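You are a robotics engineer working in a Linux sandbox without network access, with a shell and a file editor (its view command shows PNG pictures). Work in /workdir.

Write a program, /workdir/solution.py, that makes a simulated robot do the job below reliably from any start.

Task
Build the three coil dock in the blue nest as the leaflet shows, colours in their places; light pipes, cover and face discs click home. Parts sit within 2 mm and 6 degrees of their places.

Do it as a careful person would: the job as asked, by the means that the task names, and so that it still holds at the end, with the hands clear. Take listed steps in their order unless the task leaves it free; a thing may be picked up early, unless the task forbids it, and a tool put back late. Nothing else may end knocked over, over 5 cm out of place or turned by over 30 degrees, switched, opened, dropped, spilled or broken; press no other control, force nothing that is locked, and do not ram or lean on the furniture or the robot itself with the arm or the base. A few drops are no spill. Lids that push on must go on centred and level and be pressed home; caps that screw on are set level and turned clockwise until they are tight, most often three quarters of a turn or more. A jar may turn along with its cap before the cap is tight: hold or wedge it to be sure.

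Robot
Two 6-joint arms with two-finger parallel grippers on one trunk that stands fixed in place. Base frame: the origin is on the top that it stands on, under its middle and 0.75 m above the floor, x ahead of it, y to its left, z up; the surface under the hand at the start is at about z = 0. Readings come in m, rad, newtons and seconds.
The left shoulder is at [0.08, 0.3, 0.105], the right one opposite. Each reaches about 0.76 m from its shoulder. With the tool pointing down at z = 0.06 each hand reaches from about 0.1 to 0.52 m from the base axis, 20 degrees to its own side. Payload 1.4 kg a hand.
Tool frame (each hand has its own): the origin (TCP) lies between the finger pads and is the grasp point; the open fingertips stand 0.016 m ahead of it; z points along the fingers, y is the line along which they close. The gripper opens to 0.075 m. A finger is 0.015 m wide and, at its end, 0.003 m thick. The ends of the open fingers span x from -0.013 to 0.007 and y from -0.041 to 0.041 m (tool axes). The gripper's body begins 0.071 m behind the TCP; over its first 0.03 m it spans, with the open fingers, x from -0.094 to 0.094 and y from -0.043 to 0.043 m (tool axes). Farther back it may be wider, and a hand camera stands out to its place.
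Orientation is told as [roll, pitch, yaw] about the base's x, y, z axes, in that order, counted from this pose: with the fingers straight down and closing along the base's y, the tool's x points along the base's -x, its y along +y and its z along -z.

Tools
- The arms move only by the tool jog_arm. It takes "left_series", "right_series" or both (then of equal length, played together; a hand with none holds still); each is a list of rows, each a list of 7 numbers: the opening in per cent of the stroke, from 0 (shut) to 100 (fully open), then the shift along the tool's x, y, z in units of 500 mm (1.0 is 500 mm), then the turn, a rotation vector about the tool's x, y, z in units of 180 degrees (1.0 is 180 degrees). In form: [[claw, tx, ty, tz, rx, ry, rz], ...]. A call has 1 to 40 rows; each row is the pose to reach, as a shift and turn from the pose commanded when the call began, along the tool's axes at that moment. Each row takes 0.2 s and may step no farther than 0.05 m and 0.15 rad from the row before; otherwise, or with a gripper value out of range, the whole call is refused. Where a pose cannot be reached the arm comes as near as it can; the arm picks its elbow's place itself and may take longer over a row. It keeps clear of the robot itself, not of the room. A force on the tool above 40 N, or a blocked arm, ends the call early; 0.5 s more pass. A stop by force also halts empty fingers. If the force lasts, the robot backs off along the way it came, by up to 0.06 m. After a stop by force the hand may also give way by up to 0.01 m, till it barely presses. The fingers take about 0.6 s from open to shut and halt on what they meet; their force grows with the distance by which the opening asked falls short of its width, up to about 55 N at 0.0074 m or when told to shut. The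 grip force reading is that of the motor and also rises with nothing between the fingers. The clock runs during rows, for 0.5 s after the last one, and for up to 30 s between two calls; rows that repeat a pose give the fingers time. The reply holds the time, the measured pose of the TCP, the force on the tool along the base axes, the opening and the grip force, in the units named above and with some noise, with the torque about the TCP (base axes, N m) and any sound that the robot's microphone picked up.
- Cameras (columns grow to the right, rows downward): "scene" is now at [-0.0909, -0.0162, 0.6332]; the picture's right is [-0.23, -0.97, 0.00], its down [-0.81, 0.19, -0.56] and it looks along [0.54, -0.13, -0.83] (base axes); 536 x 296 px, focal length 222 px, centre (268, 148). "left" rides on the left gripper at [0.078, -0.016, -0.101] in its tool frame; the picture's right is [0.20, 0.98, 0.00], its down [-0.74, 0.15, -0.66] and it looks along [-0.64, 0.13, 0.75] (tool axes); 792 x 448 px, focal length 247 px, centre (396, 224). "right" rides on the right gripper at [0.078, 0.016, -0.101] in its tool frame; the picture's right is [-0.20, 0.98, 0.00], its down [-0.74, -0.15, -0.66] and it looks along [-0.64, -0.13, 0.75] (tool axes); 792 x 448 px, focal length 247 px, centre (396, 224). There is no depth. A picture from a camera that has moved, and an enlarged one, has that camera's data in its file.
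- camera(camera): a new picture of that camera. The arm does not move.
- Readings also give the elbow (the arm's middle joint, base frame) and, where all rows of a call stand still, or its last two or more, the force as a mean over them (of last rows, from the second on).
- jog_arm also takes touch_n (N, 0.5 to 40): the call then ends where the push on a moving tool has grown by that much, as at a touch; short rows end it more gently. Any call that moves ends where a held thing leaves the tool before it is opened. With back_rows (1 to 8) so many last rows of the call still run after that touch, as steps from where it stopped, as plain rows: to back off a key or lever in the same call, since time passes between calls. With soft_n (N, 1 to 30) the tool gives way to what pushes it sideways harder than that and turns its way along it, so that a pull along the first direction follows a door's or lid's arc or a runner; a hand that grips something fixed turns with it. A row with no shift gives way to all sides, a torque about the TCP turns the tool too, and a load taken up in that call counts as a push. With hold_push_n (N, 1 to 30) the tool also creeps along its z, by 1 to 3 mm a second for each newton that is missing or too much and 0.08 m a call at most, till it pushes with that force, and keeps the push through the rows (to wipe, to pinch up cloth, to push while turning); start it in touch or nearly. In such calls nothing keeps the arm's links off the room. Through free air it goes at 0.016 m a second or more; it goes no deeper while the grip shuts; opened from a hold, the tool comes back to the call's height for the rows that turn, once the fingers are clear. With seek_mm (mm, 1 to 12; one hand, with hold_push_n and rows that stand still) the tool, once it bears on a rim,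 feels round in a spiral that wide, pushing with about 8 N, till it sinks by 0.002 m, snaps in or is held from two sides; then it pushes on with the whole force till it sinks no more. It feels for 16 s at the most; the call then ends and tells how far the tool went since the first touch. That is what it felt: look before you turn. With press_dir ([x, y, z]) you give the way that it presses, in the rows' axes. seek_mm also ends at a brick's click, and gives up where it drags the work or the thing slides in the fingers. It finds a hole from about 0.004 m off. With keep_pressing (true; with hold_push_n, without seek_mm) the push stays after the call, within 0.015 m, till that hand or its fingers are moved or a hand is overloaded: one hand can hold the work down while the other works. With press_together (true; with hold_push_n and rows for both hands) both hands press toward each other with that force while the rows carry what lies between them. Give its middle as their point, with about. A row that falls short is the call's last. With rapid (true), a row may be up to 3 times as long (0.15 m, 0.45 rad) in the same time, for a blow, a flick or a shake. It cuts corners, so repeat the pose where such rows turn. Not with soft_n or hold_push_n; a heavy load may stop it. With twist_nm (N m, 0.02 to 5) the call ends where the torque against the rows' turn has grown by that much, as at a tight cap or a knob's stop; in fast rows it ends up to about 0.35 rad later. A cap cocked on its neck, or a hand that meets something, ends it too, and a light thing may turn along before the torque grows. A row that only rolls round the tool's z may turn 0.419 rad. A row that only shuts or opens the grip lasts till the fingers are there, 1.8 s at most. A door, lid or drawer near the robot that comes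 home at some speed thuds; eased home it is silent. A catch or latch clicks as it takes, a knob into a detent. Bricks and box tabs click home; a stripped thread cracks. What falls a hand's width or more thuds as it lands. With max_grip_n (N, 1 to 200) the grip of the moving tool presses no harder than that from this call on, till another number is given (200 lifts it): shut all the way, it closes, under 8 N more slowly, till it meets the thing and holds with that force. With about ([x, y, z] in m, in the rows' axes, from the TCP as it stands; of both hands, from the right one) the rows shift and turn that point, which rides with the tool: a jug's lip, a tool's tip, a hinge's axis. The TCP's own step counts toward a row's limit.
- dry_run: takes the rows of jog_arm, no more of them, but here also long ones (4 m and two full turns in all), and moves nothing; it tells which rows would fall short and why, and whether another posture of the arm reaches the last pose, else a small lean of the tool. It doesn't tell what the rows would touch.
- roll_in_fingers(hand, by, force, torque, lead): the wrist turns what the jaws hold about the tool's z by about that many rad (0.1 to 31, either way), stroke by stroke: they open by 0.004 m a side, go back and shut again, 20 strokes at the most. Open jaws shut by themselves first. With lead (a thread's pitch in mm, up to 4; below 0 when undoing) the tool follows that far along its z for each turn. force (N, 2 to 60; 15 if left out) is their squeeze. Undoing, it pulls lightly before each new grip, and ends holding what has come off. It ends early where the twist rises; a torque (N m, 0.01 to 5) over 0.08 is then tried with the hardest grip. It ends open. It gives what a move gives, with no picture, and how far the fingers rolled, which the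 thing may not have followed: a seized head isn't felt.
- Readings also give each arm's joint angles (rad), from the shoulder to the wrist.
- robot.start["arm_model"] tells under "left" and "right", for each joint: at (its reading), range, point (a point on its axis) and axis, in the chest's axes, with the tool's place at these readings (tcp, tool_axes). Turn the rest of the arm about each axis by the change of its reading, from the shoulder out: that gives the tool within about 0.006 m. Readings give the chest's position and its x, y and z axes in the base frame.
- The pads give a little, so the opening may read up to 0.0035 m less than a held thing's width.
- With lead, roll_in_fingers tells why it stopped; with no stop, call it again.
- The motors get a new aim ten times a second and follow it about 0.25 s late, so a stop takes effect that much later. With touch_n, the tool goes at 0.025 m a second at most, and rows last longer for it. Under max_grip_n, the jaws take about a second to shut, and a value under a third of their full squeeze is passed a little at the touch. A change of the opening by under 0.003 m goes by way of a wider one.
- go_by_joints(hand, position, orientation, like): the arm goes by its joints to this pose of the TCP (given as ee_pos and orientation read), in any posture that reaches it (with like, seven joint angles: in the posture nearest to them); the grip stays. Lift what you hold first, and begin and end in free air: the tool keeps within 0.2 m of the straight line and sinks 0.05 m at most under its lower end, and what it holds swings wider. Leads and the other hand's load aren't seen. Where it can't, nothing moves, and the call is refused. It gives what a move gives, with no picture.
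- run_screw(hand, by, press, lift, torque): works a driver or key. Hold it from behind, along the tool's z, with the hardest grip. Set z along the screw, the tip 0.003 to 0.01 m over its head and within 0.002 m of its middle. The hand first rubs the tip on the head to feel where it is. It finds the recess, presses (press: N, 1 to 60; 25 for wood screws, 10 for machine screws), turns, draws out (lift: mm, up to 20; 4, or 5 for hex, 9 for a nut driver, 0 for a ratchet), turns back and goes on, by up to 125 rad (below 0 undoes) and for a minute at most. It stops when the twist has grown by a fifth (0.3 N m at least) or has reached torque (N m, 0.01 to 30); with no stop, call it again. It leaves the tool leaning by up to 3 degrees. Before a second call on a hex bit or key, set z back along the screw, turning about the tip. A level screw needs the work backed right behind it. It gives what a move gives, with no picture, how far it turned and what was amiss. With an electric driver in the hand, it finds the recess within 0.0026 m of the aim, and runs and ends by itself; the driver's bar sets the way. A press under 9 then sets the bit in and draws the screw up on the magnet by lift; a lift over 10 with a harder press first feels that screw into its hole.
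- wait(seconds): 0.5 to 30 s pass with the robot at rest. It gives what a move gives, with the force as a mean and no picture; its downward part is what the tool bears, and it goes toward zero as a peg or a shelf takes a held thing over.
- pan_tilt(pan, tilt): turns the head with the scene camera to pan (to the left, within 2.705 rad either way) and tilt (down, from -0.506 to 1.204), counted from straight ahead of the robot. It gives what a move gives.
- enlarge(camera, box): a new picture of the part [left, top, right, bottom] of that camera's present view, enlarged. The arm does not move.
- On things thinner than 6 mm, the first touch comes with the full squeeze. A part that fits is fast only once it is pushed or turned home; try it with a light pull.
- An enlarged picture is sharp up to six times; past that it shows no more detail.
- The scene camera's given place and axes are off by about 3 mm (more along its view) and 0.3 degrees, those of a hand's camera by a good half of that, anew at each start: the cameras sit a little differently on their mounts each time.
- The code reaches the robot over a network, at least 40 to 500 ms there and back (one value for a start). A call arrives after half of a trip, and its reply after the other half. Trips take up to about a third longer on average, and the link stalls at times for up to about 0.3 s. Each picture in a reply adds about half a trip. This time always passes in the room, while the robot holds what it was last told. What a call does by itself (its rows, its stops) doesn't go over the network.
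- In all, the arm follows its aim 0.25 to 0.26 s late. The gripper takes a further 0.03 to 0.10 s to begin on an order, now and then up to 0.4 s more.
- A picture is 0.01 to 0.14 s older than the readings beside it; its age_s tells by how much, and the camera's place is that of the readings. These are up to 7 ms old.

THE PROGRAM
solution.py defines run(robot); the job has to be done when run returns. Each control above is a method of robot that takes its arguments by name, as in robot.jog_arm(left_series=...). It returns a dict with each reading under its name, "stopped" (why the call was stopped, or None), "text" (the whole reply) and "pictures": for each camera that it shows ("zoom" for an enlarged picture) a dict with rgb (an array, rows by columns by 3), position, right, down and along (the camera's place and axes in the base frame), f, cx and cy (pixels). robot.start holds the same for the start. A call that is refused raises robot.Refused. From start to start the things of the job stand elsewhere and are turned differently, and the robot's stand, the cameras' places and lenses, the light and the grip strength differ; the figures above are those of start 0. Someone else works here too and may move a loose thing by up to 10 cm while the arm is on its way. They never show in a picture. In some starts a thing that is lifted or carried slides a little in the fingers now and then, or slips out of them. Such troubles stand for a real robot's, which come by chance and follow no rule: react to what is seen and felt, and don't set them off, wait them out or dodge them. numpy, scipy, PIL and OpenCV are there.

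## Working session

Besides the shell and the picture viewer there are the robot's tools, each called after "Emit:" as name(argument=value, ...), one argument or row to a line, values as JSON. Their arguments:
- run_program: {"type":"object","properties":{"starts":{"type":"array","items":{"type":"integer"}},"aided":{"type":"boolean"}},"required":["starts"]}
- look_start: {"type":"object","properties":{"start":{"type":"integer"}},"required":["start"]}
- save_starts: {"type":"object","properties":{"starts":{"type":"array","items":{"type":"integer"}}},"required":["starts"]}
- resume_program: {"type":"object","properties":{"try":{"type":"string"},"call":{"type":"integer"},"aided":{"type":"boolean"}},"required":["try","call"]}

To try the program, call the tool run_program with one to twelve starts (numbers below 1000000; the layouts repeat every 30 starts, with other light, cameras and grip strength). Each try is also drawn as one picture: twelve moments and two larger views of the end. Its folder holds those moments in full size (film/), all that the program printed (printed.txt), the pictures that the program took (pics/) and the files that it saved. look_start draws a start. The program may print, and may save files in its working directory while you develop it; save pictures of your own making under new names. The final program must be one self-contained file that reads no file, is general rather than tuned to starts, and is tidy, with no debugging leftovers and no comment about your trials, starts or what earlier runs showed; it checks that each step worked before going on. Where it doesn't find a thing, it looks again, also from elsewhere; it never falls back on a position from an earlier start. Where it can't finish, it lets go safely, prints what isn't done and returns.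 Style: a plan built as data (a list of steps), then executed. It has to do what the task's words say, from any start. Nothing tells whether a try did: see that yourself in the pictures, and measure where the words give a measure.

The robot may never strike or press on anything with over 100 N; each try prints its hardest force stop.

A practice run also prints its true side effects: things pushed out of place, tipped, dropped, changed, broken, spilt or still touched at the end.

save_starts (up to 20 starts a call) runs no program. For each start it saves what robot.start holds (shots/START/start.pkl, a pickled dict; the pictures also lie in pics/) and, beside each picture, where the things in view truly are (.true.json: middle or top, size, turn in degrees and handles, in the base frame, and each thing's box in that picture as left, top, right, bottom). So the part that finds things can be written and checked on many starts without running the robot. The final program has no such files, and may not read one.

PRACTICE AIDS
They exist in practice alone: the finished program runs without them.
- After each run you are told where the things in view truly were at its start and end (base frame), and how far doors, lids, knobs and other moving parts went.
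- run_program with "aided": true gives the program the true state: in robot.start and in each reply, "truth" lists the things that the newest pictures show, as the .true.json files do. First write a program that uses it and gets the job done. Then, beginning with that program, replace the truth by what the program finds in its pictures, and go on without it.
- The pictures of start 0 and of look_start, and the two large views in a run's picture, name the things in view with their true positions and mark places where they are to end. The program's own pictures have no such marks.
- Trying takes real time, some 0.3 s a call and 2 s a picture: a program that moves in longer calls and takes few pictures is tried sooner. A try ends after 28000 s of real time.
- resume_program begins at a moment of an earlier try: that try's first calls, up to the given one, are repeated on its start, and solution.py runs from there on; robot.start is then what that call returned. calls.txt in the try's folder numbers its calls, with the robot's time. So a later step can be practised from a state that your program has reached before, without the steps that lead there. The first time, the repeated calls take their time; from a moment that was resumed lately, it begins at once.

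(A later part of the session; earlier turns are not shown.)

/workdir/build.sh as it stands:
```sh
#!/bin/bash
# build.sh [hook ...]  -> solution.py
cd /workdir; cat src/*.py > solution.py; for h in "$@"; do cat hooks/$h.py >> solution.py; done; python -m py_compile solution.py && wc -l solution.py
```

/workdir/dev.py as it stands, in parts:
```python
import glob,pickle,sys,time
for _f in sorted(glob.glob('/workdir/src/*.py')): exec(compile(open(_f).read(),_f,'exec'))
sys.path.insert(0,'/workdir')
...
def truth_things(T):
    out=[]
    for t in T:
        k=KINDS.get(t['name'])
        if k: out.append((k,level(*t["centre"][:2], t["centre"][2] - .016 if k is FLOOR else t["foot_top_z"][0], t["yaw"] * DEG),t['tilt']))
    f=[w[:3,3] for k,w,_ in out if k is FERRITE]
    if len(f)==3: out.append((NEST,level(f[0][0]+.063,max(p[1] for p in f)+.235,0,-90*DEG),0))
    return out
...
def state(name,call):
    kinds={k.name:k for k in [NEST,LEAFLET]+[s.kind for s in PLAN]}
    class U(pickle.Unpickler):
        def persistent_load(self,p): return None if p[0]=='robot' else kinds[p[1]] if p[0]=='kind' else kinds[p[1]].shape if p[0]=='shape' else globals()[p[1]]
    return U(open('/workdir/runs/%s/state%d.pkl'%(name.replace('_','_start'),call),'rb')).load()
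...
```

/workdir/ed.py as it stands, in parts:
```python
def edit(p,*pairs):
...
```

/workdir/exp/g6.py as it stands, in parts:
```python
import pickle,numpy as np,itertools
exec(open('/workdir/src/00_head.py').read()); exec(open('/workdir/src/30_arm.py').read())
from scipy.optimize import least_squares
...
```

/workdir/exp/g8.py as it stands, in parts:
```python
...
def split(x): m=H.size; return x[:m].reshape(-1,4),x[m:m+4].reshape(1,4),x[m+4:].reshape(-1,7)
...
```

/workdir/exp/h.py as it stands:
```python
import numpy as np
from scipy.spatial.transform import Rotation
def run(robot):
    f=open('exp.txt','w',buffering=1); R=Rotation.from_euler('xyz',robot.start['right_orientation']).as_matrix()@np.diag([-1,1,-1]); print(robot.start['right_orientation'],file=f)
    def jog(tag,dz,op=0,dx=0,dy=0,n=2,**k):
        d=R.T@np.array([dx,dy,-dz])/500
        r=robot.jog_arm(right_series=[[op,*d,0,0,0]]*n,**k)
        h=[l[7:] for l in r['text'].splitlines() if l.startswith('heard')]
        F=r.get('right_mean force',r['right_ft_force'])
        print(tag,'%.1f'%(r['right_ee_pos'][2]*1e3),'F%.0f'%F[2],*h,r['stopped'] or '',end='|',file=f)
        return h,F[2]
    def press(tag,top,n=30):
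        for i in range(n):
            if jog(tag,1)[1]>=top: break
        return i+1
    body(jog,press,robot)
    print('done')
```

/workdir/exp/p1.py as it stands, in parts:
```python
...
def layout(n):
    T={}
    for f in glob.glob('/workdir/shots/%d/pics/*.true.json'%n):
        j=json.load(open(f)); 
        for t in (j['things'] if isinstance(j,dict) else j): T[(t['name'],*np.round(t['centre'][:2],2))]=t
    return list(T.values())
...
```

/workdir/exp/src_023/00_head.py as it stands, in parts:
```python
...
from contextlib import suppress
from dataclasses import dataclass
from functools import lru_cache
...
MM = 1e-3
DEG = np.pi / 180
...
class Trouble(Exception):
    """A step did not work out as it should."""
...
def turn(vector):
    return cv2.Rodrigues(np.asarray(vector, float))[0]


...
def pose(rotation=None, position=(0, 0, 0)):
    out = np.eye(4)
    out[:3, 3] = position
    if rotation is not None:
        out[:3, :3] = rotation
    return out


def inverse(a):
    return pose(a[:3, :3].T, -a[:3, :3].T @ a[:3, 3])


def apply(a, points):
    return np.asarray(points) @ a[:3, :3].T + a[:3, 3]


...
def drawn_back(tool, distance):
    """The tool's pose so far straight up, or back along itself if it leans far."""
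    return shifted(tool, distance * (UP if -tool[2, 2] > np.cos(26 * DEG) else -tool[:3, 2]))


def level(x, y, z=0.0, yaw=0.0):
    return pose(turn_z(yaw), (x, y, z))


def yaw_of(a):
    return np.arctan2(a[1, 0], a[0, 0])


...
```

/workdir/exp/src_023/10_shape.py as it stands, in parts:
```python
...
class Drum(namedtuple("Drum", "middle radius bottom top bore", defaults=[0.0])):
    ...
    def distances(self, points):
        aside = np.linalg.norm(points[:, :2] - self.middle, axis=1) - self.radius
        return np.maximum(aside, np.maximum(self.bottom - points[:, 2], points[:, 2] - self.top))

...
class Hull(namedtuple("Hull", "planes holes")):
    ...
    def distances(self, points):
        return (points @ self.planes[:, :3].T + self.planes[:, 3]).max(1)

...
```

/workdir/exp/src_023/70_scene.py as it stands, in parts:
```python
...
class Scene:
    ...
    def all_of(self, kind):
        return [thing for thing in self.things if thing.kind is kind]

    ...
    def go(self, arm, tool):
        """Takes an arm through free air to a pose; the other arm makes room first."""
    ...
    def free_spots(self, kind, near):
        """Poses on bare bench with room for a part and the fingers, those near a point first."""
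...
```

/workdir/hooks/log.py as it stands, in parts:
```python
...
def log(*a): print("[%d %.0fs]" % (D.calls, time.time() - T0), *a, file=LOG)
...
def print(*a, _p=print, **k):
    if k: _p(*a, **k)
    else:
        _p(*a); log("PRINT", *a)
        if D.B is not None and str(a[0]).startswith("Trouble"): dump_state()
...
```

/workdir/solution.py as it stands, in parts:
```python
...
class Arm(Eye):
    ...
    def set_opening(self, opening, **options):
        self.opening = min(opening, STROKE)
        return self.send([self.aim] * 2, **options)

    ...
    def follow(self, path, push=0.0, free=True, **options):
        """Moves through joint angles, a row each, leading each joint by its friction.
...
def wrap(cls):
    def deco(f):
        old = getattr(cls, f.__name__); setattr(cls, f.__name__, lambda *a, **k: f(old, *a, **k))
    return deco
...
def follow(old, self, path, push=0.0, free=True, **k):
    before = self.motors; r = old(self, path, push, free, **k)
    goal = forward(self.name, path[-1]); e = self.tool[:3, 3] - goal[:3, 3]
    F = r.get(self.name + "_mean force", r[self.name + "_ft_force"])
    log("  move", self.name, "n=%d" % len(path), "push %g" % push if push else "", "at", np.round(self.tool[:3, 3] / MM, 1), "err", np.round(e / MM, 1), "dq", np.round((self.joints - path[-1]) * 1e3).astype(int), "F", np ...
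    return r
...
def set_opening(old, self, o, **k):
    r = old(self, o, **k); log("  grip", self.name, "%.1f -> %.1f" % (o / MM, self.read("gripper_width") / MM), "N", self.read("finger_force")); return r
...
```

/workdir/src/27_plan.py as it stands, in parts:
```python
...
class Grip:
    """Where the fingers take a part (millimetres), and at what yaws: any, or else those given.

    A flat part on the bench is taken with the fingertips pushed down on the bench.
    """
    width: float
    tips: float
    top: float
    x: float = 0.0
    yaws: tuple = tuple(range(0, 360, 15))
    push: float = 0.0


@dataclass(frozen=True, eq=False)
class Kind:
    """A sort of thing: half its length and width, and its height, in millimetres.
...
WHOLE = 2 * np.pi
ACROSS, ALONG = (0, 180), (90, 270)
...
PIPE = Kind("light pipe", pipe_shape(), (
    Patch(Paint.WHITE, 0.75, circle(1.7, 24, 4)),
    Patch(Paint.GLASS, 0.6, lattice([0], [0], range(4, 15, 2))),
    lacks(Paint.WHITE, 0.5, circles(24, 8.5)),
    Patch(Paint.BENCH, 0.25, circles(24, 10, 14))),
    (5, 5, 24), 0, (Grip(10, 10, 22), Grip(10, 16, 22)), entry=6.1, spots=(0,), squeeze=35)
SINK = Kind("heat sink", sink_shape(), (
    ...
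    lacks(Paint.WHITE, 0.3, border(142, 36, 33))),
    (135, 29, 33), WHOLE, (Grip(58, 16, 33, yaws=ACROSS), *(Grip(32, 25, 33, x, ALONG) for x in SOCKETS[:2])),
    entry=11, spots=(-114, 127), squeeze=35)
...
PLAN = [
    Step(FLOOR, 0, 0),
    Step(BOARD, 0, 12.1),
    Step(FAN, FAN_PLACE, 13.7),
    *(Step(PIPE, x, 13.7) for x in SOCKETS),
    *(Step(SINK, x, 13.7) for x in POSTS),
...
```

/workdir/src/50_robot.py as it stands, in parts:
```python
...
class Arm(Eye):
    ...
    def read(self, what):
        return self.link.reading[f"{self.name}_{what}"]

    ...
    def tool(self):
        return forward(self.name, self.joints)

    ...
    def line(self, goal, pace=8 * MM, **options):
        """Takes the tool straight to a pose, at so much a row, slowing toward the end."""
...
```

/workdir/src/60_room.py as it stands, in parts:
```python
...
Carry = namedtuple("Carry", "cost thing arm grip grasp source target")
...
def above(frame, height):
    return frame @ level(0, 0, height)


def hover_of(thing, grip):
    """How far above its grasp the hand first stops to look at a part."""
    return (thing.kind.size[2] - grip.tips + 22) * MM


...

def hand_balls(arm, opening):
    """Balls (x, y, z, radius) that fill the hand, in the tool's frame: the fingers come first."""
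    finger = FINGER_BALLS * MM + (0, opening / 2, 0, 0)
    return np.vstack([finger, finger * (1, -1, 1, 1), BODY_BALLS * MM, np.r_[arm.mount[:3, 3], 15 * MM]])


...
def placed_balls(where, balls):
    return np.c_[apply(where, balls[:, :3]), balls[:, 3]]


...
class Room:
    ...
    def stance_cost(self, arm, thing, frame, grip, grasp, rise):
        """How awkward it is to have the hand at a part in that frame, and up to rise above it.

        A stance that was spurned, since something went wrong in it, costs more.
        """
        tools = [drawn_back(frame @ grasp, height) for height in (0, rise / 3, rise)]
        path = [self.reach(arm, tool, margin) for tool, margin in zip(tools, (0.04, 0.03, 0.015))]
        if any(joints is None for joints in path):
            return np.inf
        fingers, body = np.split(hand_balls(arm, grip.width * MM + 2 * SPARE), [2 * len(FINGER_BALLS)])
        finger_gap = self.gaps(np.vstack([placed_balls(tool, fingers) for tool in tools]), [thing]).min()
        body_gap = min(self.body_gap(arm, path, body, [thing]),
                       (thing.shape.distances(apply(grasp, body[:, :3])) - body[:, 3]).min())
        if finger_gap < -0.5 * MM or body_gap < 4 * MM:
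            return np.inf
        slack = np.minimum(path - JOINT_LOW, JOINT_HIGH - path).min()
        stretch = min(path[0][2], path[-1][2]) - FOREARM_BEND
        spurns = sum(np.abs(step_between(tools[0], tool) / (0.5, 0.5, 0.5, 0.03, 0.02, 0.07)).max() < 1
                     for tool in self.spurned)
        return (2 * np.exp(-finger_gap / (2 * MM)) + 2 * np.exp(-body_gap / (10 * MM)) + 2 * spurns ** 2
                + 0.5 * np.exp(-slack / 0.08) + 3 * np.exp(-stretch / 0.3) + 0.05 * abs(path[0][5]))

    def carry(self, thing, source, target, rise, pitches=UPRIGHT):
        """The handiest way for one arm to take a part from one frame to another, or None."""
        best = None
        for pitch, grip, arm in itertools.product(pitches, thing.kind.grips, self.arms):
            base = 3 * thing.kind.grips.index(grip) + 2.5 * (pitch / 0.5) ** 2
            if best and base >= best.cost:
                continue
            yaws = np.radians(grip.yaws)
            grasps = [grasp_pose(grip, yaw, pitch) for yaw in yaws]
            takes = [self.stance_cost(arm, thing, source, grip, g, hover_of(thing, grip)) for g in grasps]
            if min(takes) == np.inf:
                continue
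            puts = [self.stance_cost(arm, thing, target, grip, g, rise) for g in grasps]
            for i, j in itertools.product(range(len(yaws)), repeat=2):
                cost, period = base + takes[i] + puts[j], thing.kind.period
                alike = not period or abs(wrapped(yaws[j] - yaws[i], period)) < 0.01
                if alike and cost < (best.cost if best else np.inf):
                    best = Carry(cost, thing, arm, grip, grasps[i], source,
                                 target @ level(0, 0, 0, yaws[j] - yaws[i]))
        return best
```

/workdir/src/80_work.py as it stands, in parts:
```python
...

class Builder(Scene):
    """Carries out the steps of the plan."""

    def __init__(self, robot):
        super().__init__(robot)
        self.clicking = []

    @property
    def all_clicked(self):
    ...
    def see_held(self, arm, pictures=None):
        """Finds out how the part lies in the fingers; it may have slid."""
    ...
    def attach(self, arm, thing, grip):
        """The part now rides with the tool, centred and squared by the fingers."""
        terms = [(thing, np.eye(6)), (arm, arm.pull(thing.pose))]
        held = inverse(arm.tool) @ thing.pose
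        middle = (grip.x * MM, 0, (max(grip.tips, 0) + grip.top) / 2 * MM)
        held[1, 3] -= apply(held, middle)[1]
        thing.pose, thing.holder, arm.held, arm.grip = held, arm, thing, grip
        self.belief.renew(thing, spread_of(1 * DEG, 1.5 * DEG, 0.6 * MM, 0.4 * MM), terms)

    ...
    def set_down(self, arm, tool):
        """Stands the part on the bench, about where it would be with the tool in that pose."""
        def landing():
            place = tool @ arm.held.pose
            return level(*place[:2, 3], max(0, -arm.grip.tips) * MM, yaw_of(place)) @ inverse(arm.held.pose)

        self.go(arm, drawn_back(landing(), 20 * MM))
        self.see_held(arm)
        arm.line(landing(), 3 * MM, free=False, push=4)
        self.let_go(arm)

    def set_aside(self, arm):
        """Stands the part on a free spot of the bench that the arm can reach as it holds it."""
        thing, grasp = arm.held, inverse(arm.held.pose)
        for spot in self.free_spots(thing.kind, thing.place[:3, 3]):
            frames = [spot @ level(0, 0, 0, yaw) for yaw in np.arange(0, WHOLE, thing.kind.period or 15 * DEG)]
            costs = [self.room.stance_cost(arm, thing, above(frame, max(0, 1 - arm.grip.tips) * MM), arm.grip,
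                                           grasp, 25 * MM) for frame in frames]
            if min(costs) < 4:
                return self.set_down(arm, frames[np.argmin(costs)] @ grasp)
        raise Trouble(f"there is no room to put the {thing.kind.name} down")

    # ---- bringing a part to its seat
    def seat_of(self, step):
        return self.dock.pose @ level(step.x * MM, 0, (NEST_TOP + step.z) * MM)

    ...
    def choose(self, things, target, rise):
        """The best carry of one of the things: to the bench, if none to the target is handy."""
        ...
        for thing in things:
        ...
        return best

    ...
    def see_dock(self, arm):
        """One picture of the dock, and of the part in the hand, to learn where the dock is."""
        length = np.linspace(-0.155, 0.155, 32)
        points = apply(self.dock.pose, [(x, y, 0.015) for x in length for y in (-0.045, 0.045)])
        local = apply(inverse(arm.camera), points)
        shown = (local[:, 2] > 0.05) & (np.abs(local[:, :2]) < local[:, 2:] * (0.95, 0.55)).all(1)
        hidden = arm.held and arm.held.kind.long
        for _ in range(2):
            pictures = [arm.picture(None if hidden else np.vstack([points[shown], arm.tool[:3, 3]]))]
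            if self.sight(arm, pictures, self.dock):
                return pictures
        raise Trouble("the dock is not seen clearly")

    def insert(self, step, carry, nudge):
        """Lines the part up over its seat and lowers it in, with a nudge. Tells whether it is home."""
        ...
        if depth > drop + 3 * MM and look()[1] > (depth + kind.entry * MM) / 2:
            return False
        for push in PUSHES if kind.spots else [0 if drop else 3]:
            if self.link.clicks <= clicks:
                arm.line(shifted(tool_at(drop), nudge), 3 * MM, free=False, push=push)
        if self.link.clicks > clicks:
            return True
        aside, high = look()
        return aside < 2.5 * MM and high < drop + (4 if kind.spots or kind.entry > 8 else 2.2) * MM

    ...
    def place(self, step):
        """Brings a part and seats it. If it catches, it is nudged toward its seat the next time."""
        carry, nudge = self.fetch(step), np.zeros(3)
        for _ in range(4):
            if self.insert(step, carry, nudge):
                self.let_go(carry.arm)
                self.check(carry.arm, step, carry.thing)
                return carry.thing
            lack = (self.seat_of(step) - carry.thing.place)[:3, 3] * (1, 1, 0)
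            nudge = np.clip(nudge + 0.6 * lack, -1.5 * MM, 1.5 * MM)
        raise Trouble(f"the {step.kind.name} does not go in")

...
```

```bash
cd /workdir && python - <<'E'
import sys; sys.path.insert(0,'/workdir')
from ed import edit
edit('src/27_plan.py',
("""    A flat part on the bench is taken with the fingertips pushed down on the bench.
""","""    A flat part on the bench is taken with the fingertips pushed down on the bench. A slender one may
    be taken with the hand rolled to one side (degrees); the closing fingers then tip it into line.
"""),
("""    push: float = 0.0


@dataclass(frozen=True, eq=False)""","""    push: float = 0.0
    roll: float = 0.0


@dataclass(frozen=True, eq=False)"""),
("""    (5, 5, 24), 0, (Grip(10, 10, 22), Grip(10, 16, 22)), entry=6.1, spots=(0,), squeeze=35)""",
"""    (5, 5, 24), 0, (Grip(10, 10, 22), Grip(10, 16, 22), *(Grip(10, 14, 22, roll=roll) for roll in (22, -22))),
    entry=6.1, spots=(0,), squeeze=35)"""),
("Grip(32, 25, 33, x, ALONG)","Grip(28.6, 25, 33, x, ALONG)"),
("""    roll: float = 0.0

""","""    roll: float = 0.0

    @property
    def middle(self):
        return np.array([self.x, 0, (max(self.tips, 0) + self.top) / 2]) * MM

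"""))
edit('src/60_room.py',
("""def hand_balls(arm, opening):""","""def rolled(grasp, grip):
    \"\"\"The grasp with the grip's roll: about the tool's x, through the middle of the grip.\"\"\"
    pivot = pose(None, grip.middle)
    return pivot @ pose(turn(grip.roll * DEG * grasp[:3, 0])) @ inverse(pivot) @ grasp


def hand_balls(arm, opening):"""),
("""        body_gap = min(self.body_gap(arm, path, body, [thing]),
                       (thing.shape.distances(apply(grasp, body[:, :3])) - body[:, 3]).min())
""","""        body_gap = self.body_gap(arm, path, body, [thing])
        if not thing.holder:
            body_gap = min(body_gap, (thing.shape.distances(apply(grasp, body[:, :3])) - body[:, 3]).min())
"""),
("""            takes = [self.stance_cost(arm, thing, source, grip, g, hover_of(thing, grip)) for g in grasps]
""","""            takes = [self.stance_cost(arm, thing, source, grip, rolled(g, grip), hover_of(thing, grip))
                     for g in grasps]
"""),
("""                    best = Carry(cost, thing, arm, grip, grasps[i], source,""","""                    best = Carry(cost, thing, arm, grip, rolled(grasps[i], grip), source,"""))
edit('src/80_work.py',
("""        held = inverse(arm.tool) @ thing.pose
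        middle = (grip.x * MM, 0, (max(grip.tips, 0) + grip.top) / 2 * MM)
        held[1, 3] -= apply(held, middle)[1]
""","""        held = inverse(rolled(inverse(thing.pose) @ arm.tool, replace(grip, roll=-grip.roll)))
        held[1, 3] -= apply(held, grip.middle)[1]
"""),
("""        def landing():
            place = tool @ arm.held.pose
            return level(*place[:2, 3], max(0, -arm.grip.tips) * MM, yaw_of(place)) @ inverse(arm.held.pose)

        self.go(arm, drawn_back(landing(), 20 * MM))
        self.see_held(arm)
""","""        def landing():
            place = tool @ arm.held.pose
            return level(*place[:2, 3], overhang(arm), yaw_of(place)) @ inverse(arm.held.pose)

        self.go(arm, drawn_back(landing(), 20 * MM))
        with suppress(Trouble):
            self.see_held(arm)
"""),
("""        thing, grasp = arm.held, inverse(arm.held.pose)
        for spot in self.free_spots(thing.kind, thing.place[:3, 3]):
            frames = [spot @ level(0, 0, 0, yaw) for yaw in np.arange(0, WHOLE, thing.kind.period or 15 * DEG)]
            costs = [self.room.stance_cost(arm, thing, above(frame, max(0, 1 - arm.grip.tips) * MM), arm.grip,
                                           grasp, 25 * MM) for frame in frames]
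            if min(costs) < 4:
                return self.set_down(arm, frames[np.argmin(costs)] @ grasp)
        raise Trouble(f"there is no room to put the {thing.kind.name} down")
""","""        thing, grasp, options = arm.held, inverse(arm.held.pose), []
        for spot in self.free_spots(thing.kind, thing.place[:3, 3]):
            for yaw in np.arange(0, WHOLE, thing.kind.period or 15 * DEG):
                frame = spot @ level(0, 0, overhang(arm) + MM, yaw)
                options.append((self.room.stance_cost(arm, thing, frame, arm.grip, grasp, 25 * MM), frame))
            if min(cost for cost, _ in options) < 4:
                break
        cost, frame = min(options, key=lambda option: option[0], default=(np.inf, None))
        if cost == np.inf:
            raise Trouble(f"there is no room to put the {thing.kind.name} down")
        self.set_down(arm, frame @ grasp)
"""),
("""class Builder(Scene):""","""def overhang(arm):
    \"\"\"How far the hand reaches below the foot of the part that it holds.\"\"\"
    balls = placed_balls(inverse(arm.held.pose), hand_balls(arm, arm.grip.width * MM))
    return max(0, (balls[:, 3] - balls[:, 2]).max())


class Builder(Scene):"""),
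("""        for _ in range(4):
            if self.insert(step, carry, nudge):""","""        for _ in range(2):
            if self.insert(step, carry, nudge):"""),
("""            lack = (self.seat_of(step) - carry.thing.place)[:3, 3] * (1, 1, 0)
            nudge = np.clip(nudge + 0.6 * lack, -1.5 * MM, 1.5 * MM)
""","""            nudge = np.clip(0.6 * (self.seat_of(step) - carry.thing.place)[:3, 3] * (1, 1, 0), -MM, MM)
"""),
("(4 if kind.spots or kind.entry > 8 else 2.2) * MM","(4 if kind.spots or kind.entry > 8 else 2.2) * MM"))
edit('src/00_head.py',("from dataclasses import dataclass","from dataclasses import dataclass, replace"))
E
cat /tmp/p1.py; cat > /tmp/a3.py <<'E'
exec(open('/workdir/dev.py').read())
B=state('025_129',183); step=PLAN[5]
t=time.time(); c=B.choose(B.all_of(PIPE),B.seat_of(step),20*MM); print(time.time()-t, c and (c.cost,c.arm.name,c.grip,c.target[:3,3],np.arcsin(-c.grasp[2,0])/DEG))
B=state('025_113',165); B.set_down=lambda arm,tool: print('set down',tool[:3,3]); B.set_aside(B.arms[1])
E
python /tmp/a3.py
```

```text
exec(open('/workdir/dev.py').read())
import json
class R:
    class Refused(Exception): pass
def layout(n):
    T={}
    for f in glob.glob('/workdir/shots/%d/pics/*.true.json'%n):
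        j=json.load(open(f)); 
        for t in (j['things'] if isinstance(j,dict) else j): T[(t['name'],*np.round(t['centre'][:2],2))]=t
    return list(T.values())
def build(n,seed=None):
    R.start=pickle.load(open('/workdir/shots/%d/start.pkl'%n,'rb')); B=Builder(R); L=layout(n); T=truth_things(L)
    if not any(k is NEST for k,_,_ in T): return None,L
    for k,w,_ in T: B.things.append(Thing(k,w))
    N=B.dock.pose[:3,3]; B.things.append(Thing(LEAFLET,level(N[0]+.22,N[1]+.02))); B.dock.shape=nest_shape()
    B.room.fence(np.array([-.06,N[1]-.6]),np.array([N[0]+.435,N[1]+.6]))
    X,Y=np.meshgrid(Chart.XS,Chart.YS,indexing='ij'); B.bare=(abs(Y-N[1])<.6)&~((abs(X-N[0]+.025)<.068)&(abs(Y-N[1]+.305)<.108))&~((abs(X-N[0])<.05)&(abs(Y-N[1]-.305)<.14))
    if seed is not None:
        rng=np.random.default_rng(seed)
        for a in B.arms: a.errors[0]+=JOINT_ERROR*rng.standard_normal(6)
    return B,L
if __name__=='__main__':
  for n in map(int,sys.argv[1:]):
    B,L=build(n)
    if B is None: print(n,'no nest',len(L)); continue
    out=[]; t0=time.process_time()
    for step in PLAN:
        things=B.all_of(step.kind); target=above(B.seat_of(step),step.kind.drop*MM)
        if things:
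            c=B.choose(things,target,B.clearance(step)+14*MM)
            th=c.thing if c else things[-1]
            if c is None or c.cost>(4 if B.on_dock(c.target) else 7): out.append('%s(%.2f,%.2f):'%(step.kind.name,*th.pose[:2,3])+('NONE' if c is None else '%s%.1f/g%d/%d'%('' if B.on_dock(c.target) else 'R',c.cost,step.kind.grips.index(c.grip),round(np.arcsin(-c.grasp[2,0])/DEG))))
            B.things.remove(th)
        else: out.append('-'+step.kind.name[:5])
        B.dock.shape.add(step.kind.shape,step.x,NEST_TOP+step.z)
    print(n,'%.0fs'%(time.process_time()-t0),*out,flush=True)
5.880940914154053 (np.float64(7.389175690710728), 'left', Grip(width=10, tips=14, top=22, x=0.0, yaws=(0, 15, 30, 45, 60, 75, 90, 105, 120, 135, 150, 165, 180, 195, 210, 225, 240, 255, 270, 285, 300, 315, 330, 345), push=0.0, roll=22), array([0.294, 0.123, 0.023]), np.float64(-8.0))
set down [0.161 0.197 0.019]
```

```bash
cd /workdir && python - <<'E'
import sys; sys.path.insert(0,'/workdir')
from ed import edit
edit('src/60_room.py',("def rolled(grasp, grip):","def rolled(grasp, grip, sign=1):"),("pose(turn(grip.roll * DEG * grasp[:3, 0]))","pose(turn(sign * grip.roll * DEG * grasp[:3, 0]))"))
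edit('src/80_work.py',("replace(grip, roll=-grip.roll)))","grip, -1))"))
edit('src/00_head.py',("from dataclasses import dataclass, replace","from dataclasses import dataclass"))
E
ls runs/025_start129 | grep -v "state\|scan"; cat > /tmp/l1.py <<'E'
exec(open('/tmp/p1.py').read().split("if __name__")[0])
want=Counter(s.kind.name for s in PLAN)
done=Counter(int(f.split('start')[1].split('/')[0])%30 for f in glob.glob('/workdir/runs/02[035]*/log.txt'))
for n in range(30):
    have=Counter(k.name for k,_,_ in truth_things(layout(n))); print(n,done[n],list((want-have).elements()))
E
python /tmp/l1.py
```

```text
calls.txt
film
film.png
log.txt
ov
pics
printed.txt
solution.py
0 0 ['light pipe', 'light pipe', 'ferrite']
1 1 ['light pipe', 'light pipe', 'pink face disc']
2 0 ['light pipe', 'light pipe', 'light pipe']
3 0 ['black face disc', 'grey face disc', 'pink face disc']
4 2 ['light pipe', 'grey face disc', 'pink face disc']
5 1 ['light pipe', 'ferrite', 'pink face disc']
6 1 ['black face disc', 'grey face disc', 'pink face disc']
7 1 ['light pipe', 'grey face disc', 'pink face disc']
8 1 ['fan', 'light pipe', 'ferrite']
9 3 ['light pipe', 'light pipe', 'pink face disc']
10 2 ['fan', 'heat sink', 'pink face disc']
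11 1 ['black face disc', 'grey face disc', 'pink face disc']
12 1 ['light pipe', 'light pipe', 'pink face disc']
13 0 ['light pipe', 'light pipe', 'ferrite']
14 1 ['light pipe', 'grey face disc', 'pink face disc']
15 2 ['light pipe', 'light pipe', 'pink face disc']
16 1 ['light pipe', 'light pipe', 'light pipe']
17 2 ['light pipe', 'grey face disc', 'pink face disc']
18 1 ['light pipe', 'grey face disc', 'pink face disc']
19 2 ['light pipe', 'grey face disc', 'pink face disc']
20 0 ['ferrite', 'grey face disc', 'pink face disc']
21 2 ['light pipe', 'grey face disc', 'pink face disc']
22 1 ['light pipe', 'grey face disc', 'pink face disc']
23 1 ['light pipe', 'light pipe', 'pink face disc']
24 1 ['light pipe', 'light pipe', 'pink face disc']
25 0 ['light pipe', 'light pipe', 'red coil']
26 2 ['black face disc', 'grey face disc', 'pink face disc']
27 0 ['light pipe', 'grey face disc', 'pink face disc']
28 0 ['black face disc', 'grey face disc', 'pink face disc']
29 0 ['black face disc', 'grey face disc', 'pink face disc']
```

```bash
cd /workdir && cat > hooks/drop.py <<'E'


# dev: lets parts fall on the way, to practise recovery
START = int(os.getcwd().split("start")[-1]); DROPS = json.load(open("/workdir/hooks/drops.json")).get(str(START), [])
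@wrap(Arm)
def travel(old, self, corners):
    if self.held and DROPS and self.held.kind.name == DROPS[0][0]:
        share = DROPS.pop(0)[1]; follow = self.follow
        def cut(path, **k):
            del self.follow
            self.follow(path[:max(2, int(share * len(path)))]); log("DROP", self.held.kind.name, self.held.place[:3, 3].round(3).tolist())
            o = self.opening; self.set_opening(self.read("gripper_width") + 0.012); self.set_opening(o); self.slipped = True
            raise Trouble("test drop")
        self.follow = cut
    return old(self, corners)
E
echo '{"1003": [["fan",0.5],["light pipe",0.4]]}' > hooks/drops.json; ./build.sh log drop; cp solution.py exp/dev_026.py
```

```text
2346 solution.py
```

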